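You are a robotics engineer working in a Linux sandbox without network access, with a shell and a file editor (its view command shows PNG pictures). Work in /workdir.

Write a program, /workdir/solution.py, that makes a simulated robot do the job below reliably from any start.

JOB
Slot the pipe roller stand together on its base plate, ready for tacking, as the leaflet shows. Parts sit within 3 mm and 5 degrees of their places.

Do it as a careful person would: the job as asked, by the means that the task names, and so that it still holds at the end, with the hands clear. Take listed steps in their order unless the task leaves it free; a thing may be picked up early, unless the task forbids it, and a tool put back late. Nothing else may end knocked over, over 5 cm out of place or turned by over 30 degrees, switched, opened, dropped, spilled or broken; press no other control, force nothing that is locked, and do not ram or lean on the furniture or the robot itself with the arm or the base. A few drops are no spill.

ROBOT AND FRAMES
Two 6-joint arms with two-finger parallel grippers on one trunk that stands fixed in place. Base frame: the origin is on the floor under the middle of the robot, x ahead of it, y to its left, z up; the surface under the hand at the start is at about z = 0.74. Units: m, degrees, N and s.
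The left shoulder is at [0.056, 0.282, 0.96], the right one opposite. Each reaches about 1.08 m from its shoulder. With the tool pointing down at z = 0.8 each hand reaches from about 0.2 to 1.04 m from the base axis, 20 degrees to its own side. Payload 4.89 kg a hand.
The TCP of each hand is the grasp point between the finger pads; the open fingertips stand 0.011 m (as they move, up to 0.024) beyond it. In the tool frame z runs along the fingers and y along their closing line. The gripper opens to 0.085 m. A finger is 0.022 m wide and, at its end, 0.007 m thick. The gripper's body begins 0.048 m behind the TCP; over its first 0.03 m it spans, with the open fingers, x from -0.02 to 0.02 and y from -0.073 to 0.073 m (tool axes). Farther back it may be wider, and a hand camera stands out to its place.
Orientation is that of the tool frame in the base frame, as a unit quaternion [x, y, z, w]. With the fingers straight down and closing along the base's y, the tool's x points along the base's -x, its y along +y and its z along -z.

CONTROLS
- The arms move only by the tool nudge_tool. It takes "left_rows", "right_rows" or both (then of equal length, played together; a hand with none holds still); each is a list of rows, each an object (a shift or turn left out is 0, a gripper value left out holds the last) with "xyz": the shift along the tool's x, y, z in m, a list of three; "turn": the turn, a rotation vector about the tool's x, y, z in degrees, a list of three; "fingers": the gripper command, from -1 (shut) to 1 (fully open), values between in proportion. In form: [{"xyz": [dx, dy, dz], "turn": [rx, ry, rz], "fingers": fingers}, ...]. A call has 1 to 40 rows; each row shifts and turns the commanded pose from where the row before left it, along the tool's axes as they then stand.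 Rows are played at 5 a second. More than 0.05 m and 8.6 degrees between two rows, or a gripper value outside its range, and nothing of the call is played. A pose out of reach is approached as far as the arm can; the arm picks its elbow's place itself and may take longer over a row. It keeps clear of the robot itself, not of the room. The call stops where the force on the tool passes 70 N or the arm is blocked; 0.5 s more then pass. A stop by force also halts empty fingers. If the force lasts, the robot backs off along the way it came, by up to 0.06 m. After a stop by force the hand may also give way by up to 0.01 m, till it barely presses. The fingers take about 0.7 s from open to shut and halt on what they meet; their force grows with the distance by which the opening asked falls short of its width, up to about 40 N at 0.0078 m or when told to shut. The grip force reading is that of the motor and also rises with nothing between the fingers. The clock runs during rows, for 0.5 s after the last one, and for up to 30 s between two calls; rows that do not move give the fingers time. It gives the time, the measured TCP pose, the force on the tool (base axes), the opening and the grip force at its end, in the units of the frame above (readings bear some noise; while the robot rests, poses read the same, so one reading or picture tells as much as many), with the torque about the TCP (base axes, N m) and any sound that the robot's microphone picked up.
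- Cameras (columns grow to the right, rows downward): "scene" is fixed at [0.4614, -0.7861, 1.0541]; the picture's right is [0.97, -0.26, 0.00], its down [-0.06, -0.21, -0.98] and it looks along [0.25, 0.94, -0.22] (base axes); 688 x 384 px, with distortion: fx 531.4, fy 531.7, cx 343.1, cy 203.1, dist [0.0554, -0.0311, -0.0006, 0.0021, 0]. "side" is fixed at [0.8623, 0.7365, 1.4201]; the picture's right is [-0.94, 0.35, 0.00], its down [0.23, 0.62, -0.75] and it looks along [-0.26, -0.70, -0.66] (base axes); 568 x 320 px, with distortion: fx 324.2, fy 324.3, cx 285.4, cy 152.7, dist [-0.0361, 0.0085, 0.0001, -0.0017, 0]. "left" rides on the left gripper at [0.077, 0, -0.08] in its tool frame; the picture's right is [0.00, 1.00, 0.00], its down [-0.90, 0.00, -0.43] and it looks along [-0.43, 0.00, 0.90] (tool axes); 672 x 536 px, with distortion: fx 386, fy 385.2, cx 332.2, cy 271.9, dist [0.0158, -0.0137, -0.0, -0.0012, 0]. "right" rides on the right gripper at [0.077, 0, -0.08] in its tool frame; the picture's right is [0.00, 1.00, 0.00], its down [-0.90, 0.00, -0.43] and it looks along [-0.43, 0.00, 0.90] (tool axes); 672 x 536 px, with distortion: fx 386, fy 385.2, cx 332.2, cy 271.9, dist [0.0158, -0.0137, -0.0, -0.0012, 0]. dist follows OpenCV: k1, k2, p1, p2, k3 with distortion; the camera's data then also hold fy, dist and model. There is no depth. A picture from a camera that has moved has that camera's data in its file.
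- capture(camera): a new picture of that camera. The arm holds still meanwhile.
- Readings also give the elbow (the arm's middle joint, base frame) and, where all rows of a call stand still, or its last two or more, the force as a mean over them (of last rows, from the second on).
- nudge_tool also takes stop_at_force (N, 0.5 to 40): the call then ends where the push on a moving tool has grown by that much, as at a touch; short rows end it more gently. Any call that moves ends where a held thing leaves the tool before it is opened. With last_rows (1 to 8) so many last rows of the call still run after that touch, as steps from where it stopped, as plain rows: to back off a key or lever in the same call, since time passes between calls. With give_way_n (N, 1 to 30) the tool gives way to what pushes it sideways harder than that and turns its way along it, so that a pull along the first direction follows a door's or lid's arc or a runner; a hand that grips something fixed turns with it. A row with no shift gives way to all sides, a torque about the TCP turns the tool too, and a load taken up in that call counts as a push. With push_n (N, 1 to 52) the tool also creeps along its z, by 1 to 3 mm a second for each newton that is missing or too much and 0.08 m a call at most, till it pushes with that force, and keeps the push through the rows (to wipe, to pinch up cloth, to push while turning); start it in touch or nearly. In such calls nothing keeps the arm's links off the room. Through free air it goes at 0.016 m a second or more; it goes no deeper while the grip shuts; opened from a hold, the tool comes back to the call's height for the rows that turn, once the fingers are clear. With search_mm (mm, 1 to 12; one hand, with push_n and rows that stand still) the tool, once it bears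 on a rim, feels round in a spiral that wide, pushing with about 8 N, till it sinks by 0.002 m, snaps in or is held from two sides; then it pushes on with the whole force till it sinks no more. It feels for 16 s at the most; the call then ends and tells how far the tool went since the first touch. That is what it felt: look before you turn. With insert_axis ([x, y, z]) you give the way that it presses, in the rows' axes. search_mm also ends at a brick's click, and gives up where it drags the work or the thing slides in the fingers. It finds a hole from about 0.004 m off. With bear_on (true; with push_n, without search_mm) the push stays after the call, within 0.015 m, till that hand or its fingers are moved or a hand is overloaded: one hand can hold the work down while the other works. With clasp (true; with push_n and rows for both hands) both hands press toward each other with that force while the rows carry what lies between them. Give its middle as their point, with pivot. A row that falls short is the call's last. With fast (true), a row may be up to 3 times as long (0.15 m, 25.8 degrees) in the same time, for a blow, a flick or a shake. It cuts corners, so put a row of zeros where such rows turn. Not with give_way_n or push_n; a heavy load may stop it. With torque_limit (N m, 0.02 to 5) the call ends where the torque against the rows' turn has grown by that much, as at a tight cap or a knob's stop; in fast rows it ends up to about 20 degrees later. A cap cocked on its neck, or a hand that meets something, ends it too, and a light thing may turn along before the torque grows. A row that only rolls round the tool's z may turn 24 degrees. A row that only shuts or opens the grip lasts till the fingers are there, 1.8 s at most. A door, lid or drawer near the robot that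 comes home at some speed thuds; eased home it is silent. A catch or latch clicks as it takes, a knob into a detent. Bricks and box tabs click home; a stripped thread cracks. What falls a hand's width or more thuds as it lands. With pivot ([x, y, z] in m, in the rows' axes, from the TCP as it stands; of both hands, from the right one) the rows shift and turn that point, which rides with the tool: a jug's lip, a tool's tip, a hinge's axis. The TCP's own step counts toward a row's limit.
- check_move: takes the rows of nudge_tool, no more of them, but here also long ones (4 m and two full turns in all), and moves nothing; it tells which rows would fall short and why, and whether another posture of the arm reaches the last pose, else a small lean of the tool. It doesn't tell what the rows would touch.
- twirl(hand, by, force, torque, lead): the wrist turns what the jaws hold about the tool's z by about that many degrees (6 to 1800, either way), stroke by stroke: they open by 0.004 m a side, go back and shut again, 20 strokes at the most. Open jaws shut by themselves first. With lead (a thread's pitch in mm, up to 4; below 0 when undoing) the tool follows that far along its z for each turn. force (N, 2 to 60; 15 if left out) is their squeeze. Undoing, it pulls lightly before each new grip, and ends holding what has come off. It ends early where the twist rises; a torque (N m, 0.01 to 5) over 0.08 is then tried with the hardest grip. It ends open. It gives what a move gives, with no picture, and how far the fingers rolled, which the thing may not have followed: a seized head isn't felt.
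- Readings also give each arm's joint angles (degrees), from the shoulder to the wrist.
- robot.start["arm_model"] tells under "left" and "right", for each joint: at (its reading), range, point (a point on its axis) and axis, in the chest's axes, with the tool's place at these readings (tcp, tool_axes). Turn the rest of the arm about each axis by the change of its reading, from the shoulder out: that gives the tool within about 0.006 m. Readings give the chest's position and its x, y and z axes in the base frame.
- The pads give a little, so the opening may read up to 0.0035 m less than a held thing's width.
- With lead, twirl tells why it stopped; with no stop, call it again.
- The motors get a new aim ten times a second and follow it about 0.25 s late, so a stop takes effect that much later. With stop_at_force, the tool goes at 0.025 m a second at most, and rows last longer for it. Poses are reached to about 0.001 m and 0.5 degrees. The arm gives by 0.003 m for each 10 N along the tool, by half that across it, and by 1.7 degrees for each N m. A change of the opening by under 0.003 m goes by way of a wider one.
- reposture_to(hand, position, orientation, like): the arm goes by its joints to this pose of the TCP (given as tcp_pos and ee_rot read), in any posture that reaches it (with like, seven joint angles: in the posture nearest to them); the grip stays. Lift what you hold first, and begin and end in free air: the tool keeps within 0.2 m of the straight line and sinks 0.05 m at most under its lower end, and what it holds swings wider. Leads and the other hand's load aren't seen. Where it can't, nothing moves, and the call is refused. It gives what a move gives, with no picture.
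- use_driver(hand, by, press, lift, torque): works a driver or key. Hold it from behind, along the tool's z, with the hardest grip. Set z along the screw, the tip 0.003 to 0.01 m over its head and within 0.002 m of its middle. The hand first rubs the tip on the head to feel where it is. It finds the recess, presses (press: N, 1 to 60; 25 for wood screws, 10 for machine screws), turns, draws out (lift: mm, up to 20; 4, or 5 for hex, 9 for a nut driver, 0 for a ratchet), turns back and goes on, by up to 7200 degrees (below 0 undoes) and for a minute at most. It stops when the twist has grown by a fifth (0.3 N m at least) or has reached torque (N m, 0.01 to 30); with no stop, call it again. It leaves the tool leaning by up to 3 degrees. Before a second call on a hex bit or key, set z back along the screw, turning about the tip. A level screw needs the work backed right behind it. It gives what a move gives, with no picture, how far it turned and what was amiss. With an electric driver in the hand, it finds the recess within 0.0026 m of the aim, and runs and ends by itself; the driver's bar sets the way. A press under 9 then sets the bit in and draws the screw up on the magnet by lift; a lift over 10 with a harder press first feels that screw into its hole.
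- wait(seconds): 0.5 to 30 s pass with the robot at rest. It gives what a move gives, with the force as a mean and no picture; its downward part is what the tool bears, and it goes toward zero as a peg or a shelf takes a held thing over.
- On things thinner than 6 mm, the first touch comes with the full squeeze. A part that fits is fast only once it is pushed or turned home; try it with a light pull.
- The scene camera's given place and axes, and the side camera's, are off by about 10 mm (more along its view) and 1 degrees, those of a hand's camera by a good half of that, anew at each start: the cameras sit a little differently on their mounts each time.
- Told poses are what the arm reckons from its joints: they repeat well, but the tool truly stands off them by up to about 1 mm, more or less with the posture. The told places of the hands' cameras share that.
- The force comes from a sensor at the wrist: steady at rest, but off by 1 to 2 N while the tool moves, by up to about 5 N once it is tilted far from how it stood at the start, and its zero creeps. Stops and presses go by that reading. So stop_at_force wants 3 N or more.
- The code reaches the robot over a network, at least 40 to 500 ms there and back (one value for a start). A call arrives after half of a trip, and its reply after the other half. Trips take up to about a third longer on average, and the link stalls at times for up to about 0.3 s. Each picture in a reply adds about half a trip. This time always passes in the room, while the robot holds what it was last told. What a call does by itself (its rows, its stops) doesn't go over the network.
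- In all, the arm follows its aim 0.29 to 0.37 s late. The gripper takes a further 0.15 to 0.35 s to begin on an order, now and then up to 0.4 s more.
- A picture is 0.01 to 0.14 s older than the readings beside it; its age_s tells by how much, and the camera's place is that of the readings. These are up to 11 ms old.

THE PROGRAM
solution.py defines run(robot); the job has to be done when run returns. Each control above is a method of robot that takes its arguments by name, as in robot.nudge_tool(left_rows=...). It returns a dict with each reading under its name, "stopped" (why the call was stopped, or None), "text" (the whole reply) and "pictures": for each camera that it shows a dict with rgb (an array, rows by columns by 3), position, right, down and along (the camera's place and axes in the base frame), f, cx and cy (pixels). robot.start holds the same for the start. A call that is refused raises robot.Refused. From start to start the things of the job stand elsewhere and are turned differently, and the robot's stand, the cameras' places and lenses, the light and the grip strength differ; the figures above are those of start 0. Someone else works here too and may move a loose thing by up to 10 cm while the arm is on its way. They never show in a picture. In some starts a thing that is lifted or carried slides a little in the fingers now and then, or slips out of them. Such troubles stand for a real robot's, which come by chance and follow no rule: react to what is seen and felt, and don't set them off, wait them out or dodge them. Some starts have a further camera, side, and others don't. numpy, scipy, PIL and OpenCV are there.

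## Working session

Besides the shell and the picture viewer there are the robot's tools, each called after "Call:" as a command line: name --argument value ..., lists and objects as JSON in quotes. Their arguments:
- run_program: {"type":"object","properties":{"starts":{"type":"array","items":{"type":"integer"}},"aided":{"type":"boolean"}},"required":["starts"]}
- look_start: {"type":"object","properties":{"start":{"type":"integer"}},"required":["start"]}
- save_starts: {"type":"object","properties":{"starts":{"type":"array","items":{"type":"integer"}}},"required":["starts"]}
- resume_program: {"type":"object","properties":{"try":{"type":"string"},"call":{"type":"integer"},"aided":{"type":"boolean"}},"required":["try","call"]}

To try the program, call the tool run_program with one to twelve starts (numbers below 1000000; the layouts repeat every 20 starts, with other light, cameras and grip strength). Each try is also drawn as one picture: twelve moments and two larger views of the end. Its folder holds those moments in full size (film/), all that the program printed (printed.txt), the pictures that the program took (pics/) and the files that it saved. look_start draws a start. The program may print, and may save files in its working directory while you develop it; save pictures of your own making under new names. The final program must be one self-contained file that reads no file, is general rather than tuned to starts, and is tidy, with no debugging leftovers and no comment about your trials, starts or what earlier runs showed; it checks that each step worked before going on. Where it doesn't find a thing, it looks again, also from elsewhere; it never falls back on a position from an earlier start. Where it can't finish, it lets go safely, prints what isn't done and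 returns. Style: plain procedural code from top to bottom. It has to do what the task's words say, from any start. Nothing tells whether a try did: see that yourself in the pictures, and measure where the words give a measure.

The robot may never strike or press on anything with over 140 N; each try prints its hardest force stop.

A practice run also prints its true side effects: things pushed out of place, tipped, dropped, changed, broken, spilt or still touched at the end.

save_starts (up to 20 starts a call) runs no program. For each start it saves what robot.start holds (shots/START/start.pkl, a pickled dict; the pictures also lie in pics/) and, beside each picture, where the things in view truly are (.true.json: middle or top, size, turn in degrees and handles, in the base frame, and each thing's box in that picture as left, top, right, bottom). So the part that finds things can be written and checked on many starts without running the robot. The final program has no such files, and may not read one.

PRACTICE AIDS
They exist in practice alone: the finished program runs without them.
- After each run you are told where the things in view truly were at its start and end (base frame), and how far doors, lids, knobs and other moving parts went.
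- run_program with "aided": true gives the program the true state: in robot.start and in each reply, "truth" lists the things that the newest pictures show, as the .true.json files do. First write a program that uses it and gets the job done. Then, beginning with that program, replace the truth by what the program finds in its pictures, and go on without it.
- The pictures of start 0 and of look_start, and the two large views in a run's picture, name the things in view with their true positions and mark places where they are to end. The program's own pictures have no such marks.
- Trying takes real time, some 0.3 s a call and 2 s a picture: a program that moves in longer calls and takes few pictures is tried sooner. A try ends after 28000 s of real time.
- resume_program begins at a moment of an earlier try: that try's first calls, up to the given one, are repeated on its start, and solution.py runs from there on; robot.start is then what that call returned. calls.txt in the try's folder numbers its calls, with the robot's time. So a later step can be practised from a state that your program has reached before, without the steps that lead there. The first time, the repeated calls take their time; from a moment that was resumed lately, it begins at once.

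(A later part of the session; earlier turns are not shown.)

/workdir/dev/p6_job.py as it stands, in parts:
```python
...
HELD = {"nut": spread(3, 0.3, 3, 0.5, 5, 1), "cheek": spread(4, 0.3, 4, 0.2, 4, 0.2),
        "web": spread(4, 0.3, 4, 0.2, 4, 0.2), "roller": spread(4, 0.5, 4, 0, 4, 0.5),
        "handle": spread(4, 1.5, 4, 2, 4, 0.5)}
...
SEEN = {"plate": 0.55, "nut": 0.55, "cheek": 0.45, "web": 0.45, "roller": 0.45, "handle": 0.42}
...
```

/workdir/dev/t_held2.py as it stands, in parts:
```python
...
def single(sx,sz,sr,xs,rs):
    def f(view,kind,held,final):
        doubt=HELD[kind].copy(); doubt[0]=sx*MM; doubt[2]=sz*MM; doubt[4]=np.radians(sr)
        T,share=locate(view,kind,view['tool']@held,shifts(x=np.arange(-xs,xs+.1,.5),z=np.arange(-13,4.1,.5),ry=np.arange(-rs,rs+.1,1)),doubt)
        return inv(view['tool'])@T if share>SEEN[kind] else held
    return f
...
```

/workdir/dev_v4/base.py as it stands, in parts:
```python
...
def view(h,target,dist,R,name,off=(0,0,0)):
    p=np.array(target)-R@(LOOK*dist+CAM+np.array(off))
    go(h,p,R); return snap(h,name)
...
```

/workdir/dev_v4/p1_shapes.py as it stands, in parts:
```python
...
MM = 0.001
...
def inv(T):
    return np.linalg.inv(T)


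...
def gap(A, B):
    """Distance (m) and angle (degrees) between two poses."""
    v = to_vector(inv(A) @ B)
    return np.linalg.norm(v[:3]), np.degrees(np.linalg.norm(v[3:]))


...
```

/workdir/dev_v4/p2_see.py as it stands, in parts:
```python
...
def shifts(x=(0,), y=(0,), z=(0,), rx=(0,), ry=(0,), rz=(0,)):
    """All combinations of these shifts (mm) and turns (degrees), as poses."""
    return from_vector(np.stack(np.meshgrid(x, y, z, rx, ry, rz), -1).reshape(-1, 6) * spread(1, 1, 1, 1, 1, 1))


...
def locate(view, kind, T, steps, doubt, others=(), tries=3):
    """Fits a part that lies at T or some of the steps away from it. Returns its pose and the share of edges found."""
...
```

```bash
cd /workdir; ls; cat /tmp/ev.sh; cat /tmp/ed.py; ls tries 2>/dev/null | tail -20; cat dev/lib.py; cat dev/t_held2.py; cat /tmp/hs2.py
```

```text
__pycache__
dev
dev_v1
dev_v2
dev_v3
dev_v4
layouts.txt
pics
runs
shots
solution.py
start0
#!/bin/bash
grep -E "HARNESS|all_in_place|DRAG|FIT_ALL|next_step|inspect_fallen|hand_over|review|left the tool|Traceback|grasp ==> False|place ==> False|refused|70 N" /workdir/runs/$1/log.txt | sed -E 's/ +/ /g; s/np.float64//g; s/array//g; s/truth.*//; s/ \[[0-9.]+s\]//; s/\.[0-9]+([], ])/\1/g; s/ grip \[.*//; s/(review ==> \w+ (NOT )?\w+ \w+).*/\1/; s/next_step //; s/inspect_fallen/insp/; s/-> \[[^]]*\] lean [0-9]+ //' | cut -c1-${2:-130} | uniq -f1
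def sub(f, a, b, n=1):
    s=open(f).read(); assert s.count(a)>=1, (f,a); assert n==0 or s.count(a)==n, (f,a,s.count(a)); open(f,'w').write(s.replace(a,b))
def between(f, a, b, new):
    s=open(f).read(); i=s.index(a); j=s.index(b,i) if b else len(s); open(f,'w').write(s[:i]+new+s[j:])
import glob,pickle,json,time,types,os
for _f in sorted(glob.glob(os.path.dirname(os.path.abspath(__file__))+'/p[0-9]_*.py')): exec(compile(open(_f).read(),_f,'exec'))
np.set_printoptions(precision=2, suppress=True, linewidth=200)
def start(s):
    r=types.SimpleNamespace(start=pickle.load(open(f'/workdir/shots/{s}/start.pkl','rb'))); begin(r); return r
def truth(s):
    seen={}
    for f in glob.glob(f'/workdir/shots/{s}/pics/*.true.json'):
        for t in json.load(open(f))['things']: seen[(t['name'],tuple(t['centre']))]=t
    return [seen[k] for k in sorted(seen)]
def draw(v,things,others=(),sc=1,im=None,gain=1):
    if im is None: im=cv2.resize(np.clip(v['image'][...,::-1]*gain,0,255).astype(np.uint8),None,fx=sc,fy=sc,interpolation=cv2.INTER_CUBIC)
    for i,(kind,T) in enumerate(things):
        P,_=visible_edges(v,kind,T,list(others)+things[:i]+things[i+1:])
        for u in (project(v,apply(T,P))+.5)*sc-.5: cv2.circle(im,tuple(np.round(u*16).astype(int)),6,(0,255,0),-1,cv2.LINE_AA,4)
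    for c in cv2.findContours(cv2.resize(v['free'],None,fx=sc,fy=sc).round().astype(np.uint8),cv2.RETR_LIST,1)[0]: cv2.polylines(im,[c],True,(255,0,255),1)
    return im
def sheet(ims,cols,f='/tmp/a.png'):
    h=max(i.shape[0] for i in ims); w=max(i.shape[1] for i in ims)
    ims=[np.pad(i,((0,h-i.shape[0]),(0,w-i.shape[1]),(0,0))) for i in ims]
    while len(ims)%cols: ims.append(np.zeros_like(ims[0]))
    cv2.imwrite(f,np.vstack([np.hstack(ims[i:i+cols]) for i in range(0,len(ims),cols)]))
CAL0={'left':[3.85,1.82,-3.54,0.15,-0.5,-0.54],'right':[0.69,2.31,5.27,0.79,-0.22,-0.03]}
def old(f,h):
    a=np.radians(25.5); M=np.eye(4); M[:3,:3]=np.array([[0,1,0],[-np.cos(a),0,-np.sin(a)],[-np.sin(a),0,np.cos(a)]]).T; M[:3,3]=0.077,0,-0.08
    d=pickle.load(open('/workdir/runs/'+f+'.pkl','rb')); cell['reading']=d['r']
    cell['mount'][h]=M@from_vector(np.array(CAL0[h])*spread(1,1,1,1,1,1)); cell['calibrated'][h]=True
    return make_view(h,d['pic'],tool(h),opening_of(h))
KIND={'coppered weld nut':'nut','cross web':'web','loop handle':'handle','notched side cheek':'cheek','orange roller':'roller','slotted base plate':'plate'}
def from_truth(ts):
    out=[]
    for t in ts:
        x,y,z=t['centre']; k=KIND.get(t['name'])
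        if k=='plate': T=pose(x,y,z+.004,t['yaw'])
        elif k=='nut': T=pose(x,y,z-.0035,t['yaw']+90)
        elif k=='web': T=pose(x,y,z-.0185,t['yaw'])
        elif k=='cheek': T=pose(x,y,z-.0305,t['yaw'])
        elif k=='handle': T=pose(x,y,z-.0265,t['yaw']+90)
        elif k=='roller': T=pose(x,y,z,t['yaw']+90)
        elif 'leaflet' in t['name']: k='leaflet'; T=pose(x,y,.74,t['yaw'])@pose(y=-.0965)
        else: continue
        out.append({'kind':k,'pose':T})
    w=[t['pose'][:3,3] for t in out if t['kind'] in('web','cheek')]
    if len(w)==5: out.append({'kind':'rack','pose':pose(*np.mean(w,0)[:2],.75,90)})
    w=[t['pose'][:3,3] for t in out if t['kind']=='roller']
    if len(w)==2: out.append({'kind':'board','pose':pose(*(np.mean(w,0)[:2]-[.06,0]),.752)})
    return out
def load(run):
    d=pickle.load(open(f'/workdir/runs/{run}/views.pkl','rb')); d['run']=run; return d
def view_of(d,i,final=False):
    m=d['views'][i]; h=m['hand']; l=m['lens']
    cell.setdefault('mount',{}); cell.setdefault('calibrated',{})
    cell['mount'][h]=d['mount'][h] if final else m['mount']; cell['calibrated'][h]=final or m['calibrated']; cell['things']=[dict(t) for t in m['things']]
    rgb=cv2.imread(f"/workdir/runs/{d['run']}/v{i:03d}.png")[...,::-1]
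    return make_view(h,{'rgb':rgb,'f':l[0],'fy':l[1],'cx':l[2],'cy':l[3],'dist':l[4:]},m['tool'],m['opening'])
V=lambda T:to_vector(T)/spread(1,1,1,1,1,1)
from lib import *
import re,sys
start(0)
def cases():
    out=[]
    for f in sorted(glob.glob('/workdir/runs/01[013457]_*/log.txt')):
        run=f.split('/')[-2]; L=open(f).read().split('\n'); cur=[]; p=None; d=None
        for i,l in enumerate(L):
            m=re.search(r'locate v(\d+) (nut|cheek|web|roller|handle) d=',l)
            if m and i+2<len(L) and re.search(r'locate v%s %s '%(m.group(1),m.group(2)),L[i+1]) and re.search(r'locate v%s plate'%m.group(1),L[i+2]): cur.append((int(m.group(1)),m.group(2)))
            m=re.search(r'#\d+ \w+ \{(.*?)\} p \[(.*?)\] F \[(.*?)\]',l)
            if m and cur and m.group(1): p=np.array(m.group(2).split(),float)*MM; F=np.array(m.group(3).split(','),float)
            if 'place ==>' in l:
                rv=[x for x in L[i:i+6] if 'review' in x]
                if len(cur)>=2 and p is not None and ('True' in l and rv and 'True seated' in rv[0] or run=='017_start406' and p[2]<.795):
                    d=d or load(run); i2,kind=cur[-1]; m=d['views'][i2]; plate=[x for x in m['fits'] if x[0]=='plate'][-1][2]; exp=m['fits'][0][1]
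                    p[:2]+=F[:2]*.00015
                    E=pose(*(p-m['tool'][:3,3]))@exp; seat=min((plate@s for s in seats_of(kind)),key=lambda s:np.linalg.norm(s[:3,3]-E[:3,3]))
                    out.append((run,cur[-2][0],i2,kind,apply(inv(E),seat[:3,3])*1000))
                cur=[]; p=None
    return out
def old(view,kind,held,final): return sight_held(view,kind,held)
def single(sx,sz,sr,xs,rs):
    def f(view,kind,held,final):
        doubt=HELD[kind].copy(); doubt[0]=sx*MM; doubt[2]=sz*MM; doubt[4]=np.radians(sr)
        T,share=locate(view,kind,view['tool']@held,shifts(x=np.arange(-xs,xs+.1,.5),z=np.arange(-13,4.1,.5),ry=np.arange(-rs,rs+.1,1)),doubt)
        return inv(view['tool'])@T if share>SEEN[kind] else held
    return f
ALG={'old':old,'a':single(1,5,1,2,2),'b':single(.5,5,.3,1.5,0),'c':single(.25,5,.3,1,0)}
if __name__=='__main__':
    C=cases(); k=int(sys.argv[1]); res=[]; D={}
    for run,i1,i2,kind,t in C[k::2]:
        if run not in D: D={run:load(run)}
        d=D[run]; r={}
        for n,i in (('1',i1),('2',i2)):
            v=view_of(d,i); exp=d['views'][i]['fits'][0][1]; held=inv(v['tool'])@exp
            for a,f in ALG.items(): r[a+n]=V(inv(held)@f(v,kind,held,n=='2'))
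        res.append((run,i1,i2,kind,t,r))
    pickle.dump(res,open('/tmp/held%d.pkl'%k,'wb'))
import pickle,numpy as np,sys
np.set_printoptions(precision=1,suppress=True,linewidth=200)
R=pickle.load(open('/tmp/held0.pkl','rb'))+pickle.load(open('/tmp/held1.pkl','rb'))
A=sys.argv[1:]
for x in sorted(R,key=lambda x:(x[3],x[0],x[1])):
    e=np.array([x[5][a][[0,2]]-x[4][[0,2]] for a in A])
    if (abs(e[:,1])>2.8).any() or np.ptp(e[:,0])>2: print(x[0].replace('start',''),x[2],x[3],'true',x[4][[0,2]],*[a+str(x[5][a][[0,2]]) for a in A])
```

```bash
cd /workdir; /tmp/ev.sh 017_start401 170; echo; /tmp/ev.sh 017_start406 170
```

```text
 236 seat nut at [ 653 -372 744. ] lean 0 right cost 1 tool lean 0/0
 314 review ==> True seated nut
 314 seat nut at [ 825 -448 744. ] lean 0 right cost 1 tool lean 0/0
 372 review ==> True seated nut
 372 seat nut at [932 -90 744. ] lean 0 right cost 5 tool lean 30/30
 434 review ==> True seated nut
 434 detour nut at [ 911 -377 744. ] lean 0 right cost 1 tool lean 9/9
 511 seat nut at [805 61 751] lean 0 left cost 2 tool lean 10/10
 570 review ==> True seated nut
 570 seat cheek at [894 350 756] lean 0 left cost 0 tool lean 0/0
 629 review ==> True seated cheek
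 629 seat cheek at [852 350 756] lean 0 left cost -0 tool lean 0/0
 695 review ==> True seated cheek
 695 seat web at [810 349 756] lean 0 left cost -0 tool lean 0/0
 715 #260 left {} p [810 349 861] F [-1, 0, 0] w 0 stopped in row 10 (left hand): the held thing left the tool
 762 seat web at [768 350 756] lean 0 left cost -0 tool lean 0/0
 825 review ==> True seated web
 825 seat web at [726. 350 756] lean 0 left cost -0 tool lean 0/0
 887 review ==> True seated web
 887 seat web at [810 349 756] lean 0 left cost 0 tool lean 0/0
 950 review ==> True seated web
 950 seat roller at [ 870 -197 776] lean 0 right cost 1 tool lean 0/0
1015 review ==> True seated roller
1015 seat roller at [ 870 -308 776] lean 0 right cost 2 tool lean 12/12
1075 review ==> True seated roller
1075 seat handle at [ 754 -229 751] lean 0 right cost -0 tool lean 0/0
1211 review ==> True seated handle
1211 seat handle at [ 755 -173 751] lean 1 left cost 1 tool lean 20/20
1289 #463 left {} p [773 225 946] F [-1, 0, 0] w 0 stopped in row 16 (left hand): the held thing left the tool
1293 place ==> False
1360 insp handle v123 spot [699 251] ==> True (([712, 263, 747, 85, -37. , -35]), (91.34373204640859)) best 0 
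1360 handover handle at [712 263 747] lean 91 left cost 8 tool lean 1/45
1389 hand_over ==> handover
1480 insp handle v135 spot [697 253] ==> True (([710, 265, 747, 85, -36, -36]), (91.10764311675716)) best 0 
1480 handover handle at [710 265 747] lean 91 left cost 9 tool lean 1/45
1537 hand_over ==> handover
1626 insp handle v147 spot [693 254] ==> True (([711, 265, 747, 85 , -38, -37 ]), (91.17802594344474)) best 0 
1626 handover handle at [711 265 747] lean 91 left cost 8 tool lean 1/45
1654 hand_over ==> handover
1746 insp handle v159 spot [696 257] ==> True (([707, 268, 754, 98, -41, -29]), (105.2563408363452)) best 0 
1746 handover handle at [707 268 754] lean 105 left cost 9 tool lean 15/45
1784 grasp ==> False
1854 insp handle v170 spot [694 254] ==> True (([712, 270, 749. , 87 , -39, -36]), (93.95330310264848)) best 0 
1854 handover handle at [712 270 749. ] lean 94 left cost 9 tool lean 4/45
1893 grasp ==> False
1964 insp handle v181 spot [694 254] ==> True (([712, 266, 747, 85, -38. , -37]), (91.19024198331566)) best 0 
1964 handover handle at [712 266 747] lean 91 left cost 8 tool lean 1/45
2020 hand_over ==> handover
2112 insp handle v193 spot [697 253] ==> True (([712, 266, 747, 85 , -37, -36]), (90.98014108149293)) best 0 
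2112 handover handle at [712 266 747] lean 91 left cost 8 tool lean 1/45
2168 hand_over ==> handover
2257 insp handle v205 spot [697 253] ==> True (([711, 270, 749, 88, -37, -36]), (94.07412462526158)) best 0 
2257 handover handle at [711 270 749] lean 94 left cost 9 tool lean 4/45
2295 grasp ==> False
2364 insp handle v216 spot [696 257] ==> True (([712, 267, 747 , 85, -36, -36]), (90.97546053173068)) best 0 
2364 handover handle at [712 267 747 ] lean 91 left cost 8 tool lean 1/45
2410 #774 left {} p [715 236 836] F [-1, -0, -1] w 0 stopped in row 11 (left hand): the held thing left the tool
2482 insp handle v227 spot [697 253] ==> True (([761, 251, 767, 106, -59, -36]), (118.35882851947535)) best 0 
2482 handover handle at [761 251 767] lean 118 left cost 6 tool lean 28/45
2520 hand_over ==> handover
2609 insp handle v239 spot [739 242] ==> True (([761, 252, 758, 94, -47, -39]), (102.65276259017733)) best 0 
2609 handover handle at [761 252 758] lean 103 left cost 7 tool lean 13/45
2640 hand_over ==> handover
2728 insp handle v251 spot [738 241] ==> True (([761, 252, 758, 95, -44, -40]), (102.27179342472387)) best 0 
2728 handover handle at [761 252 758] lean 102 left cost 7 tool lean 13/45
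2759 hand_over ==> handover
2851 insp handle v263 spot [742 240] ==> True (([762, 252, 758, 96, -44 , -39 ]), (102.94250245761411)) best 0 

 234 seat nut at [418 131 744. ] lean 0 right cost 1 tool lean 0/0
 295 review ==> True seated nut
 295 seat nut at [ 460 -233 744. ] lean 0 left cost 1 tool lean 0/0
 368 review ==> True seated nut
 368 seat nut at [714 -4 744. ] lean 0 left cost 1 tool lean 0/0
 423 review ==> True seated nut
 423 seat nut at [ 548 -358 744. ] lean 0 right cost 1 tool lean 0/0
 446 #169 right {} p [ 548 -358 910] F [-0, 0, -0] w 0 stopped in row 7 (right hand): the held thing left the tool
 448 place ==> False
 499 seat nut at [ 548 -358 744. ] lean 0 right cost 1 tool lean 0/0
 529 #202 right {} p [557 50 858] F [-0, 0, 0] w 0 stopped in row 7 (right hand): the held thing left the tool
 532 place ==> False
 589 seat nut at [557 49 748. ] lean 0 left cost 3 tool lean 0/0
 639 review ==> True seated nut
 639 seat cheek at [651 449 756] lean 1 left cost 0 tool lean 1/0
 696 review ==> True seated cheek
 696 seat cheek at [693 449 756] lean 1 left cost -0 tool lean 1/0
 762 review ==> True seated cheek
 762 seat web at [608 450 756 ] lean 0 left cost -0 tool lean 0/0
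 868 place ==> False
1004 seat web at [608 447 756] lean 0 left cost -0 tool lean 0/0
1084 review ==> True seated web
1084 seat web at [567 449 756] lean 0 left cost -0 tool lean 0/0
1144 review ==> True seated web
1144 seat web at [525 449 756 ] lean 0 left cost 0 tool lean 0/0
1266 place ==> False
1335 seat web at [525 448 756] lean 0 left cost 0 tool lean 0/0
1443 place ==> False
1513 seat web at [525. 448 756] lean 0 left cost 0 tool lean 0/0
1606 place ==> False
1608 #582 left {} p [569 305 910] F [0, -1, -0] w 0 stopped in row 9 (left hand): the held thing left the tool
1747 insp web v170 spot [569 305 ] ==> True (([578 , 299, 751, 29, 12, 30]), (31.78793087620745)) best 0 
1747 drag web at [578 299 751] lean 32 right cost 5 tool lean 0/0
1856 seat web at [524 458 756] lean 0 left cost 0 tool lean 0/0
1879 grasp ==> False
1948 insp web v189 spot [553 299] ==> True (([540 , 315, 750, 86 , 31, 31]), (90.50132721622059)) best 0 
1948 handover web at [540 315 750] lean 91 left cost 13 tool lean 1/45
1996 hand_over ==> seat
2037 review ==> True seated web
2037 seat roller at [ 670 -208 776] lean 0 right cost 1 tool lean 0/0
2097 review ==> True seated roller
2097 seat roller at [670 -98 776] lean 0 left cost 1 tool lean 0/0
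2180 review ==> True seated roller
2180 seat handle at [ 554 -130 751] lean 0 left cost -0 tool lean 0/0
2255 review ==> True seated handle
2255 seat handle at [555 -74 751] lean 0 left cost -0 tool lean 0/0
2308 review ==> True seated handle
2332 all_in_place ==> False [0, 0, 0, 0, 0, 0, 0, 0, 0, 0, 0, 0, 0]
2332 none
2385 drag nut at [536 342 750] lean 180 left cost 30 tool lean 0/0
2486 seat nut at [481 322 740. ] lean 0 right cost 3 tool lean 0/0
2550 review ==> True seated nut
2580 all_in_place ==> True [0, 0, 0, 0, 0, 0, 0, 0, 0, 0, 0, 0, 0]
```

```bash
cd /workdir; cat /tmp/hs.py; python /tmp/hs.py; python /tmp/hs2.py old2 a2 b2 c2
```

```text
import pickle,numpy as np
np.set_printoptions(precision=1,suppress=True,linewidth=200)
R=pickle.load(open('/tmp/held0.pkl','rb'))+pickle.load(open('/tmp/held1.pkl','rb'))
for k in ('nut','cheek','web','roller','handle'):
    r=[x for x in R if x[3]==k]; t=np.array([x[4] for x in r]); print(k,len(r),'true x',np.percentile(t[:,0],[0,5,50,95,100]),'y',np.percentile(t[:,1],[0,5,50,95,100]),'z',np.percentile(t[:,2],[0,5,50,95,100]))
    for a in sorted(r[0][5]):
        if a[-1]!='2': continue
        e=np.array([x[5][a][:3] for x in r])-t; ry=np.abs([x[5][a][4] for x in r])
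        print('   ',a,'x',np.percentile(abs(e[:,0]),[50,90,98,100]),'z',np.percentile(e[:,2],[0,2,50,98,100]),'ry',np.percentile(ry,[50,98,100]))
nut 155 true x [-1.2 -0.8 -0.1  1.2  4.4] y [-1.3 -0.4  0.1  0.9  2.2] z [-7.7 -1.3 -0.2  0.9  1.4]
    a2 x [0.3 0.8 2.1 4.1] z [-0.7 -0.5  0.4  1.   1.3] ry [0.1 0.5 0.9]
    b2 x [0.3 0.8 1.8 4.3] z [-1.4 -0.9  0.2  1.   1.5] ry [0.  0.1 0.1]
    c2 x [0.3 0.9 1.6 4.4] z [-1.7 -1.1  0.1  1.   1.8] ry [0.  0.1 0.1]
    old2 x [0.2 0.7 2.3 4.8] z [-1.3 -1.1  0.2  1.3  1.8] ry [0.  0.9 3.2]
cheek 90 true x [-5.4 -1.2 -0.1  1.1  4.6] y [-2.5 -1.1  0.1  0.7  2.3] z [-12.   -4.3   0.1   1.3   1.6]
    a2 x [0.4 1.2 3.  5.9] z [-7.7 -6.3 -0.1  1.9 10.4] ry [0.1 0.7 1.1]
    b2 x [0.3 1.  2.6 5.2] z [-8.6 -5.5 -0.1  2.6  5.6] ry [0.1 0.2 0.3]
    c2 x [0.4 1.1 2.6 5.3] z [-8.8 -2.2 -0.   2.7  5.5] ry [0.1 0.4 0.4]
    old2 x [0.3 1.4 3.3 7.7] z [-3.4 -1.4 -0.1  3.2  4.8] ry [0.1 2.6 3.1]
web 115 true x [-3.8 -0.8  0.   1.4  3.4] y [-2.3 -0.5  0.   0.5  0.8] z [-8.  -5.5  0.1  1.4  2.2]
    a2 x [0.3 0.9 2.9 3.8] z [-3.7 -2.9 -0.1  2.1  3.3] ry [0.1 0.4 0.5]
    b2 x [0.3 1.  2.4 3.9] z [-3.9 -3.  -0.1  1.9  3.4] ry [0.  0.1 0.1]
    c2 x [0.3 1.  2.5 3.8] z [-3.8 -3.  -0.1  1.5  3.4] ry [0.  0.1 0.1]
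    old2 x [0.3 2.1 4.1 5. ] z [-2.6 -2.3 -0.2  3.4  5.5] ry [0.  2.  2.6]
roller 72 true x [-2.2 -1.  -0.1  1.5  2.4] y [-1.  -0.6 -0.   0.5  1.2] z [-1.9 -1.4  0.1  1.2  1.4]
    a2 x [0.4 1.1 1.4 1.7] z [-1.  -0.9 -0.4  0.2  1.1] ry [0.3 0.8 0.8]
    b2 x [0.4 1.1 1.7 1.9] z [-1.  -1.  -0.4  0.8  1.8] ry [0.1 0.3 0.3]
    c2 x [0.4 1.3 2.  2.3] z [-1.2 -1.  -0.4  2.2  5.2] ry [0.1 0.3 0.3]
    old2 x [0.3 1.1 1.5 2.3] z [-1.2 -0.9 -0.4  0.3  1. ] ry [0.1 0.8 2.2]
handle 69 true x [-3.  -1.7  0.2  2.4  6.1] y [-2.6 -1.5 -0.3  1.2  1.6] z [-4.4 -1.3 -0.2  1.3  2.3]
    a2 x [0.5 2.  4.  6. ] z [-5.6 -4.4  0.8  2.6  4.2] ry [0.1 0.5 0.7]
    b2 x [0.6 2.  4.  6.1] z [-5.6 -5.   0.7  2.6  2.8] ry [0.  0.  0.1]
    c2 x [0.7 1.9 4.  6.1] z [-5.3 -5.1  0.4  2.8  2.9] ry [0.  0.1 0.1]
    old2 x [0.4 1.7 2.4 2.7] z [-1.4 -1.1  0.3  1.7  3. ] ry [0.  0.5 0.8]
013_200 47 cheek true [-0.  -0.4] old2[-0.2 -0. ] a2[-0.2 -5.8] b2[-0.3 -2.6] c2[-0.2 -2.3]
013_204 44 cheek true [-1.6 -6.1] old2[ 0.6 -2.9] a2[-0.3 -5.1] b2[-0.3 -5.9] c2[-0.2 -5.7]
013_204 49 cheek true [0.2 0.7] old2[1.4 4.2] a2[-0.2  2.1] b2[-0.2  2.1] c2[-0.1  2. ]
013_205 47 cheek true [-1.8  1.3] old2[ 1.4 -2. ] a2[ 0.4 -5.5] b2[ 0.3 -7.3] c2[ 0.2 -7.4]
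014_304 73 cheek true [-0.3 -0.2] old2[-0.3  0. ] a2[-0.3  2.1] b2[-0.2  2.6] c2[-0.1  2.7]
015_302 99 cheek true [ 4.6 -4.6] old2[-3.1 -5.4] a2[-1.4 -8. ] b2[-0.1 -2.7] c2[-0.  -3.4]
015_309 96 cheek true [-5.4 -4.8] old2[-1.8 -0. ] a2[-0.4  5.5] b2[-0.2  0.7] c2[-0.1  0.6]
017_403 69 cheek true [-1.1  1.1] old2[-2.6 -0. ] a2[-0.5  1.6] b2[-0.3  1.4] c2[-0.1  1.5]
017_410 54 cheek true [-0.7  1.3] old2[-0.3  0. ] a2[-0.1 -6.3] b2[-0.3 -6.7] c2[-0.3 -1.1]
017_410 59 cheek true [1.1 0.3] old2[0.7 0. ] a2[-0.6 -5.8] b2[ 0.8 -4.4] c2[0.1 1. ]
011_134 175 handle true [-1.7  0.2] old2[-2.1  0. ] a2[-1.6 -0.7] b2[-0.2 -4.3] c2[-0.1 -4.5]
011_137 89 handle true [ 1.6 -0.3] old2[1. 0.] a2[0.5 2.4] b2[0.2 2.3] c2[0.1 2.6]
013_207 234 handle true [6.1 2.3] old2[6.  1.8] a2[ 0.1 -3.1] b2[ 0. -3.] c2[ 0. -3.]
014_313 174 handle true [-0.3 -3. ] old2[ 0.1 -0. ] a2[ 0.5 -2.9] b2[ 0.2 -2.3] c2[ 0.1 -1.8]
014_319 96 handle true [4.6 2.3] old2[5.2 3.6] a2[0. 0.] b2[0. 0.] c2[0. 0.]
017_401 104 handle true [ 1.3 -0.6] old2[-0.7 -0. ] a2[-0.   3.6] b2[-0.  2.] c2[-0.  -2.2]
017_403 104 handle true [ 1.2 -0.9] old2[0.7 0. ] a2[0.4 1.5] b2[0.2 2. ] c2[0.  2.1]
017_408 89 handle true [-1.7  0.1] old2[-0.8 -0. ] a2[-0.3 -2.2] b2[-0.2 -2.4] c2[-0.1 -2.8]
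017_408 94 handle true [-3.  -0.3] old2[-3.8  0.2] a2[-1.3 -6. ] b2[-0.1 -2.1] c2[0. 0.]
017_409 94 handle true [-1.7  1.2] old2[-1.7  0. ] a2[-1.2 -1.3] b2[-0.3 -4.5] c2[-0.1 -4.2]
017_410 96 handle true [-1.2  1.1] old2[-0.8 -0. ] a2[-0.5 -0.8] b2[-0.2 -1.7] c2[-0. -2.]
017_401 44 nut true [0.4 0.8] old2[2.6 0. ] a2[0.2 1. ] b2[0.1 1.1] c2[0.  1.1]
014_319 84 roller true [ 0.9 -1.8] old2[ 3.1 -2.5] a2[ 0.4 -0.7] b2[0. 0.] c2[-0.   3.4]
011_125 67 web true [-0.3  0.6] old2[ 0.6 -0. ] a2[ 0.5 -1.7] b2[-0.1 -2.4] c2[-0.1 -2.5]
011_125 72 web true [-2.8  1. ] old2[ 1. -0.] a2[ 0.6 -1.8] b2[-0.1 -2.9] c2[-0.1 -2.8]
011_134 143 web true [ 1.3 -1.3] old2[ 3.7 -0.1] a2[ 0.4 -2. ] b2[ 0.3 -1.9] c2[ 0.1 -2. ]
011_137 64 web true [-0.2 -0.3] old2[ 3.2 -0.9] a2[ 0.4 -2.7] b2[ 0.3 -1.8] c2[ 0.  -1.7]
013_200 110 web true [0.1 1.1] old2[-0.1  4.3] a2[0.  4.5] b2[0.  4.5] c2[0.  4.6]
013_203 73 web true [-3.8  1.9] old2[ 0.4 -0. ] a2[-0.  -1.1] b2[ 0.  -0.7] c2[ 0.  -0.7]
014_302 114 web true [-0.4 -0.3] old2[ 4.7 -0.4] a2[ 0.1 -2.3] b2[ 0.1 -2.1] c2[ 0.  -1.9]
014_304 83 web true [-0.2 -0.4] old2[ 2.2 -1.3] a2[-0.1 -1.1] b2[-0.  -1.1] c2[ 0. -2.]
017_402 64 web true [1.6 1. ] old2[ 4.1 -1.6] a2[ 0.4 -2.7] b2[ 0.2 -1.4] c2[ 0.1 -1. ]
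017_402 74 web true [1.6 0.4] old2[ 1.5 -2.2] a2[ 0.6 -1. ] b2[ 0.1 -2.6] c2[ 0.1 -2.4]
017_406 86 web true [ 0.4 -6.3] old2[ 3.3 -0.8] a2[ 0.7 -4.4] b2[-0.  -5.4] c2[-0.  -5.7]
017_406 108 web true [-0.1 -7. ] old2[ 1.3 -3.6] a2[ 0.6 -5.9] b2[ 0.4 -5.2] c2[-0.  -6.7]
017_406 122 web true [ 0.  -5.4] old2[ 0.9 -0. ] a2[ 0.5 -4. ] b2[ 0.3 -3.4] c2[ 0.  -4.7]
017_410 66 web true [1.  0.1] old2[2.4 0.1] a2[ 0.2 -0.6] b2[ 0.1 -0.4] c2[ 0.1 -0.2]
017_410 71 web true [-0.1  1.5] old2[4.6 0.4] a2[ 0.  -1.4] b2[ 0.  -1.6] c2[ 0.  -1.6]
017_410 76 web true [-0.1  2.2] old2[3.6 0.4] a2[0.1 0.9] b2[ 0.1 -0.5] c2[ 0.  -0.3]
```

```bash
cd /workdir; cat runs/01[3457]_*/log.txt | grep -A1 "search_mm" | grep -v "^--" | grep -v search_mm | sed -E 's/^ *[0-9.]+ +//; s/[0-9]+\.[0-9]+/N/g' | sort | uniq -c | sort -rn | cut -c1-330 | head -20; echo; grep -B8 -A3 "search_mm" runs/017_start406/log.txt | cut -c1-260 | sed -n 1,70p
```

```text
     22 ['the left tool went since the first touch: [-N, -N, -N]', 'stopped in row 2 (left hand): it sank and bears again, or is held from two sides; the commanded pose is now the measured one']
     15 ['the left tool went since the first touch: [N, N, -N]', 'stopped in row 2 (left hand): it sank and bears again, or is held from two sides; the commanded pose is now the measured one']
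     14 ['the left tool went since the first touch: [-N, N, -N]', 'stopped in row 2 (left hand): it sank and bears again, or is held from two sides; the commanded pose is now the measured one']
     10 ['the left tool went since the first touch: [-N, N, -N]']
      9 ['the left tool went since the first touch: [N, -N, -N]', 'stopped in row 2 (left hand): it sank and bears again, or is held from two sides; the commanded pose is now the measured one']
      7 ['the left tool went since the first touch: [N, -N, -N]']
      6 ['the right tool went since the first touch: [-N, -N, -N]']
      6 ['the right tool went since the first touch: [-N, -N, -N]', 'stopped in row 2 (right hand): it sank and bears again, or is held from two sides; the commanded pose is now the measured one']
      6 ['the left tool went since the first touch: [N, N, -N]']
      4 ['the right tool went since the first touch: [N, N, -N]']
      4 ['the right tool went since the first touch: [-N, N, -N]', 'stopped in row 2 (right hand): it sank and bears again, or is held from two sides; the commanded pose is now the measured one']
      4 ['the left tool went since the first touch: [-N, -N, -N]']
      3 ['the right tool went since the first touch: [N, N, -N]', 'stopped in row 2 (right hand): it sank and bears again, or is held from two sides; the commanded pose is now the measured one']
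      2 ['the right tool went since the first touch: [N, -N, -N]', 'stopped in row 2 (right hand): it sank and bears again, or is held from two sides; the commanded pose is now the measured one']
      2 ['the left tool went since the first touch: [N, -N, N]']
      2 ['the left tool went since the first touch: [-N, N, N]', 'stopped in row 2 (left hand): it sank and bears again, or is held from two sides; the commanded pose is now the measured one']
      2 ['the left tool went since the first touch: [-N, -N, N]', 'stopped in row 2 (left hand): it sank and bears again, or is held from two sides; the commanded pose is now the measured one']
      1 ['the right tool went since the first touch: [N, N, N]', 'stopped in row 2 (right hand): it sank and bears again, or is held from two sides; the commanded pose is now the measured one']
      1 ['the right tool went since the first touch: [N, -N, N]']
      1 ['the right tool went since the first touch: [N, -N, -N]']

 325.6 pick ==> True [0.2s]
 336.1 locate v38 nut d=[ 0.14  0.11 -1.39 -0.05 -0.07  0.01] share 0.77 [0.1s]
 336.1 locate v38 nut d=[-0.84  0.03 -0.01 -0.03 -0.02  0.01] share 0.77 [0.0s]
 336.1 locate v38 plate d=[-0.1  -0.41 -0.82 -0.01 -0.05 -0.05] share 0.86 [0.1s]
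 339.5 locate v39 nut d=[-0.36  0.08 -0.84 -0.04  0.2  -0.04] share 0.87 [0.1s]
 339.5 locate v39 nut d=[-0.93  0.05 -0.01 -0.01  0.02 -0.06] share 0.87 [0.0s]
 339.5 locate v39 plate d=[ 0.01  0.16  0.07  0.01 -0.02 -0.02] share 0.78 [0.1s]
 341.7   #128 left {'stop_at_force': 8} p [662.3 300.3 776.2] F [-0.7, 0.0, 0.1] w 0.0186 stopped in row 9 (left hand): TOUCH
 344.4   #129 left {'push_n': 15, 'search_mm': 2.5} p [661.9 299.1 774.4] F [-0.8, 0.5, 1.5] w 0.0186 stopped in row 2 (left hand): it sank and bears again, or is held from two sides
 344.4       ['the left tool went since the first touch: [-0.0005, -0.0015, 0.0001]', 'stopped in row 2 (left hand): it sank and bears again, or is held from two sides; the commanded pose is now the measured one']
 351.9   #130 left {} p [661.9 299.1 774.4] F [-0.5, -0.1, 0.4] w 0.0285 
 356.7 place ==> True [0.7s]
--
 716.8 pick ==> True [0.3s]
 728.2 locate v76 cheek d=[-0.04  0.02 -1.36 -0.04  0.07  0.01] share 0.58 [0.2s]
 728.2 locate v76 cheek d=[-0.58 -0.01 -0.02 -0.22 -0.09 -0.1 ] share 0.53 [0.0s]
 728.2 locate v76 plate d=[ 0.09 -0.08 -0.05 -0.02 -0.01  0.02] share 0.87 [0.1s]
 731.7 locate v77 cheek d=[ 0.08  0.02 -1.3  -0.15 -0.03 -0.06] share 0.68 [0.2s]
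 731.7 locate v77 cheek d=[-0.61 -0.04  0.   -0.14  0.05 -0.16] share 0.61 [0.1s]
 731.7 locate v77 plate d=[-0.17  0.01 -0.05 -0.01  0.   -0.  ] share 0.82 [0.1s]
 733.9   #286 left {'stop_at_force': 8} p [582.2 173.4 790.6] F [-0.2, -0.2, -1.1] w 0.0049 stopped in row 13 (left hand): TOUCH
 737.5   #287 left {'push_n': 15, 'search_mm': 2.5} p [580.  173.3 790.4] F [0.4, -1.1, -1.6] w 0.0049 stopped in row 2 (left hand): it sank and bears again, or is held from two sides
 737.5       ['the left tool went since the first touch: [-0.0023, 0.0, -0.0001]', 'stopped in row 2 (left hand): it sank and bears again, or is held from two sides; the commanded pose is now the measured one']
 745.6   #288 left {} p [580.  173.4 790.5] F [-0.1, 0.0, 0.4] w 0.016 
 750.0 place ==> True [0.9s]
--
 783.7 pick ==> True [0.2s]
 792.8 locate v81 web d=[ 2.89 -0.07 -2.06 -0.03  0.1  -0.03] share 0.77 [0.2s]
 792.8 locate v81 web d=[ 0.94 -0.14 -0.    0.06 -0.    0.02] share 0.75 [0.0s]
 792.8 locate v81 plate d=[ 0.12  0.09  0.03 -0.01 -0.04  0.03] share 0.82 [0.2s]
 796.1 locate v82 web d=[ 2.58 -0.05 -1.81 -0.02  0.45 -0.01] share 0.72 [0.2s]
 796.1 locate v82 web d=[ 0.39 -0.11 -0.01  0.07 -0.01  0.03] share 0.73 [0.0s]
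 796.1 locate v82 plate d=[ 0.2  -0.19  0.03 -0.    0.03 -0.01] share 0.84 [0.1s]
 798.4   #310 left {'stop_at_force': 8} p [605.8 254.8 794.4] F [0.1, -0.4, -1.1] w 0.0049 stopped in row 32 (left hand): TOUCH
 805.7   #311 left {'push_n': 15, 'search_mm': 2.5} p [606.3 253.5 794. ] F [1.7, 6.1, 4.3] w 0.0057 
 805.7       ['the left tool went since the first touch: [0.0002, -0.0015, -0.0004]']
 828.7 locate v83 web d=[ 0.97  0.01 -4.71  0.01 -1.16 -0.07] share 0.69 [0.1s]
 828.7 locate v83 web d=[ 0.37 -0.06 -0.    0.02 -0.   -0.05] share 0.57 [0.0s]
 828.7 locate v83 plate d=[ 1.3  -0.4   0.14  0.02  0.    0.15] share 0.83 [0.1s]
 831.8 locate v84 web d=[ 3.33 -0.02 -1.61 -0.02  0.06 -0.01] share 0.70 [0.1s]
 831.8 locate v84 web d=[ 0.83 -0.06 -0.    0.06 -0.    0.01] share 0.63 [0.0s]
 831.8 locate v84 plate d=[-0.04 -0.04 -0.15  0.   -0.01  0.01] share 0.80 [0.1s]
 834.1   #318 left {'stop_at_force': 8} p [603.6 253.2 801.3] F [2.6, 0.7, -1.4] w 0.0049 stopped in row 29 (left hand): TOUCH
 840.6   #319 left {'push_n': 15, 'search_mm': 3.0} p [605.3 253.  793.5] F [1.6, 0.0, 1.6] w 0.0049 stopped in row 2 (left hand): it sank and bears again, or is held from two sides
 840.6       ['the left tool went since the first touch: [0.0016, -0.0003, -0.0073]', 'stopped in row 2 (left hand): it sank and bears again, or is held from two sides; the commanded pose is now the measured one']
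 849.7 locate v85 web d=[ 2.34 -0.05 -2.69 -0.04 -0.17 -0.02] share 0.74 [0.2s]
 849.7 locate v85 web d=[ 1.01 -0.09 -0.    0.03 -0.   -0.02] share 0.68 [0.0s]
 849.7 locate v85 plate d=[ 0.05 -0.03  0.07 -0.01 -0.05 -0.07] share 0.82 [0.1s]
 852.8 locate v86 web d=[ 3.3  -0.08 -0.76 -0.04  0.31 -0.  ] share 0.74 [0.2s]
 852.8 locate v86 web d=[ 0.35 -0.14 -0.    0.1  -0.    0.04] share 0.71 [0.0s]
 852.8 locate v86 plate d=[-0.01  0.19  0.06 -0.   -0.01  0.03] share 0.83 [0.1s]
 855.1   #326 left {'stop_at_force': 8} p [603.8 253.  800.4] F [2.5, -0.5, -2.9] w 0.0049 stopped in row 29 (left hand): TOUCH
 861.7   #327 left {'push_n': 15, 'search_mm': 3.5} p [605.1 253.4 793.4] F [0.3, -0.3, 1.5] w 0.0049 stopped in row 2 (left hand): it sank and bears again, or is held from two sides
 861.7       ['the left tool went since the first touch: [0.001, 0.0001, -0.0065]', 'stopped in row 2 (left hand): it sank and bears again, or is held from two sides; the commanded pose is now the measured one']
 868.3 place ==> False [2.6s]
 879.7   #333 left {'stop_at_force': 8} p [609.2 450.2 802.8] F [0.2, 0.0, -1.0] w 0.0049 stopped in row 18 (left hand): TOUCH
 884.2   #334 left {'push_n': 15, 'search_mm': 4} p [608.  448.4 802.3] F [-0.2, -0.7, 1.3] w 0.0049 stopped in row 2 (left hand): it sank and bears again, or is held from two sides
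 884.2       ['the left tool went since the first touch: [-0.0014, -0.0018, -0.0002]', 'stopped in row 2 (left hand): it sank and bears again, or is held from two sides; the commanded pose is now the measured one']
 892.6   #335 left {} p [607.9 448.4 802.3] F [0.3, -0.2, 0.4] w 0.016 
 897.0 set_down done [0.1s]
--
1026.5 pick ==> True [0.2s]
1035.7 locate v107 web d=[ 1.28 -0.07 -3.44  0.02  0.41  0.04] share 0.74 [0.1s]
1035.7 locate v107 web d=[ 0.96 -0.15 -0.    0.12 -0.    0.06] share 0.72 [0.0s]
1035.7 locate v107 plate d=[ 0.06  0.05 -1.13 -0.03 -0.02  0.01] share 0.84 [0.1s]
1038.9 locate v108 web d=[ 1.25 -0.03 -3.55  0.01  0.57  0.04] share 0.72 [0.1s]
1038.9 locate v108 web d=[ 0.92 -0.14 -0.01  0.12 -0.01  0.07] share 0.67 [0.0s]
1038.9 locate v108 plate d=[-0.27 -0.08  0.13 -0.02  0.02 -0.04] share 0.83 [0.1s]
1041.2   #397 left {'stop_at_force': 8} p [604.8 253.4 795.1] F [-0.3, -0.4, 2.2] w 0.0049 stopped in row 34 (left hand): TOUCH
1048.9   #398 left {'push_n': 15, 'search_mm': 2.5} p [605.7 253.5 794.1] F [-0.3, 3.5, 7.6] w 0.0057 
```

```bash
cd /workdir/dev; python - <<'E'
s=open('t_held2.py').read()
s=s.replace("ALG={'old':old,'a':single(1,5,1,2,2),'b':single(.5,5,.3,1.5,0),'c':single(.25,5,.3,1,0)}",
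'''def comb(sx,sr,ux,m1,m2):
    def f(view,kind,held,final):
        if kind not in('cheek','web'): return held
        doubt=HELD[kind].copy(); doubt[0]=sx*MM; doubt[2]=5*MM; doubt[4]=np.radians(sr); expected=view['tool']@held
        slid,ss=locate(view,kind,expected,shifts(x=np.linspace(-2,2,9)*sx,z=np.arange(-13,4.1,.5),ry=np.linspace(-2,2,5)*sr),doubt)
        d2=HELD[kind]*[1,1,.03,1,.05,1]; d2[0]=ux*MM
        T,share=locate(view,kind,expected,shifts(x=np.arange(-2,2.1,.5)),d2)
        dist,ang=gap(T,slid)
        if ss>share+(m1 if dist>2.2*MM or ang>2 else m2): T,share=slid,ss
        return inv(view['tool'])@T if share>SEEN[kind] else held
    return f
ALG={'old':old,'a':comb(.7,.6,1.6,.02,.09),'b':comb(.7,.6,.7,.02,.09),'c':comb(.7,.6,.7,-.03,.09),'d':comb(.5,.3,.5,.02,.09)}''')
s=s.replace("for run,i1,i2,kind,t in C[k::2]:","for run,i1,i2,kind,t in [c for c in C if c[3] in('cheek','web')][k::2]:")
open('t_held2.py','w').write(s)
E
sed -i "s/for k in ('nut','cheek','web','roller','handle'):/for k in ('cheek','web'):/" /tmp/hs.py
(OMP_NUM_THREADS=1 python t_held2.py 0 & OMP_NUM_THREADS=1 python t_held2.py 1; wait); python /tmp/hs.py; python /tmp/hs2.py old2 a2 b2 c2 d2
```

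```text
cheek 90 true x [-5.4 -1.2 -0.1  1.1  4.6] y [-2.5 -1.1  0.1  0.7  2.3] z [-12.   -4.3   0.1   1.3   1.6]
    a2 x [0.3 1.1 2.9 5.6] z [-7.1 -3.2 -0.1  1.6  4.8] ry [0.1 0.4 0.6]
    b2 x [0.3 1.  3.1 5.6] z [-7.1 -3.2 -0.1  1.3 11.1] ry [0.  0.4 0.6]
    c2 x [0.3 1.  3.1 5.6] z [-7.1 -5.8 -0.1  1.4 11.1] ry [0.1 0.4 0.6]
    d2 x [0.3 0.9 2.8 5.3] z [-8.7 -1.6 -0.1  1.6  4.8] ry [0.1 0.2 0.3]
    old2 x [0.3 1.4 3.3 7.7] z [-3.4 -1.4 -0.1  3.2  4.8] ry [0.1 2.6 3.1]
web 115 true x [-3.8 -0.8  0.   1.4  3.4] y [-2.3 -0.5  0.   0.5  0.8] z [-8.  -5.5  0.1  1.4  2.2]
    a2 x [0.3 1.  2.6 4.2] z [-3.8 -1.8 -0.1  4.8  7. ] ry [0.  0.  0.2]
    b2 x [0.3 0.9 2.4 4. ] z [-3.8 -2.1 -0.1  2.9  6.3] ry [0.  0.1 0.2]
    c2 x [0.3 0.9 2.4 4. ] z [-3.8 -2.2 -0.2  1.6  3.4] ry [0.  0.1 0.2]
    d2 x [0.3 1.  2.5 3.9] z [-3.7 -1.9 -0.1  3.2  6.3] ry [0. 0. 0.]
    old2 x [0.3 2.1 4.1 5. ] z [-2.6 -2.3 -0.2  3.4  5.5] ry [0.  2.  2.6]
013_200 47 cheek true [-0.  -0.4] old2[-0.2 -0. ] a2[-0.2 -0. ] b2[-0.4 -0. ] c2[-0.3 -5.8] d2[-0.4 -2.5]
013_204 44 cheek true [-1.6 -6.1] old2[ 0.6 -2.9] a2[-0.2 -5.8] b2[-0.2 -5.8] c2[-0.2 -5.8] d2[-0.3 -5.8]
013_204 49 cheek true [0.2 0.7] old2[1.4 4.2] a2[0.5 0. ] b2[0.5 0. ] c2[-0.2  2.1] d2[0.4 0. ]
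013_205 47 cheek true [-1.8  1.3] old2[ 1.4 -2. ] a2[ 0.3 -5.5] b2[ 0.3 -5.5] c2[ 0.3 -5.5] d2[ 0.3 -7.4]
015_302 99 cheek true [ 4.6 -4.6] old2[-3.1 -5.4] a2[ -1.  -11.6] b2[ -1.  -11.6] c2[ -1.  -11.6] d2[-0.1 -4.2]
015_309 96 cheek true [-5.4 -4.8] old2[-1.8 -0. ] a2[-1.8 -0. ] b2[-0.1  6.3] c2[-0.1  6.3] d2[-0.1  0. ]
017_403 69 cheek true [-1.1  1.1] old2[-2.6 -0. ] a2[-0.2  1.5] b2[-0.2  1.5] c2[-0.2  1.5] d2[-0.3  1.4]
017_405 84 cheek true [-0.9 -2.2] old2[ 0.2 -1.7] a2[-1.9 -0. ] b2[ 0.1 -2.9] c2[ 0.1 -2.9] d2[ 0.  -2.9]
011_125 72 web true [-2.8  1. ] old2[ 1. -0.] a2[-0.1 -2.7] b2[-0.1 -2.7] c2[-0.1 -2.7] d2[-0.1 -2.7]
011_134 143 web true [ 1.3 -1.3] old2[ 3.7 -0.1] a2[ 0.5 -0. ] b2[ 0.3 -0. ] c2[ 0.3 -0. ] d2[ 0.2 -0. ]
011_137 64 web true [-0.2 -0.3] old2[ 3.2 -0.9] a2[ 0.2 -0. ] b2[ 0.2 -0. ] c2[ 0.2 -0. ] d2[ 0.1 -0. ]
013_200 110 web true [0.1 1.1] old2[-0.1  4.3] a2[0.  4.5] b2[0.  4.5] c2[0.  4.5] d2[0.  4.6]
014_302 114 web true [-0.4 -0.3] old2[ 4.7 -0.4] a2[-0.1 -0. ] b2[-0.1 -0. ] c2[ 0.1 -2.2] d2[-0.1 -0. ]
014_304 83 web true [-0.2 -0.4] old2[ 2.2 -1.3] a2[-0.2 -0. ] b2[-0.2 -0. ] c2[-0.2 -0. ] d2[-0.2 -0. ]
017_402 64 web true [1.6 1. ] old2[ 4.1 -1.6] a2[ 0.6 -0. ] b2[ 0.1 -0. ] c2[ 0.1 -0. ] d2[ 0.1 -0. ]
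017_402 74 web true [1.6 0.4] old2[ 1.5 -2.2] a2[ 1.2 -0. ] b2[ 0.1 -2.7] c2[ 0.1 -2.7] d2[-0.2 -0. ]
017_406 86 web true [ 0.4 -6.3] old2[ 3.3 -0.8] a2[ 0.3 -0. ] b2[ 0.3 -0. ] c2[ 0.6 -4.2] d2[ 0.3 -0. ]
017_406 108 web true [-0.1 -7. ] old2[ 1.3 -3.6] a2[ 0.9 -0. ] b2[ 0.5 -5.5] c2[ 0.5 -5.5] d2[ 0.4 -5.2]
017_406 122 web true [ 0.  -5.4] old2[ 0.9 -0. ] a2[ 0.9 -0. ] b2[ 0.2 -0. ] c2[ 0.4 -3.7] d2[ 0.1 -0. ]
017_410 66 web true [1.  0.1] old2[2.4 0.1] a2[ 0.2 -0. ] b2[ 0.1 -0. ] c2[ 0.1 -0. ] d2[ 0.1 -0. ]
017_410 71 web true [-0.1  1.5] old2[4.6 0.4] a2[-0. -0.] b2[-0.1 -0. ] c2[-0.1 -0. ] d2[-0. -0.]
017_410 76 web true [-0.1  2.2] old2[3.6 0.4] a2[1. 0.] b2[ 0.1 -0. ] c2[ 0.1 -0. ] d2[ 0.1 -0. ]
```

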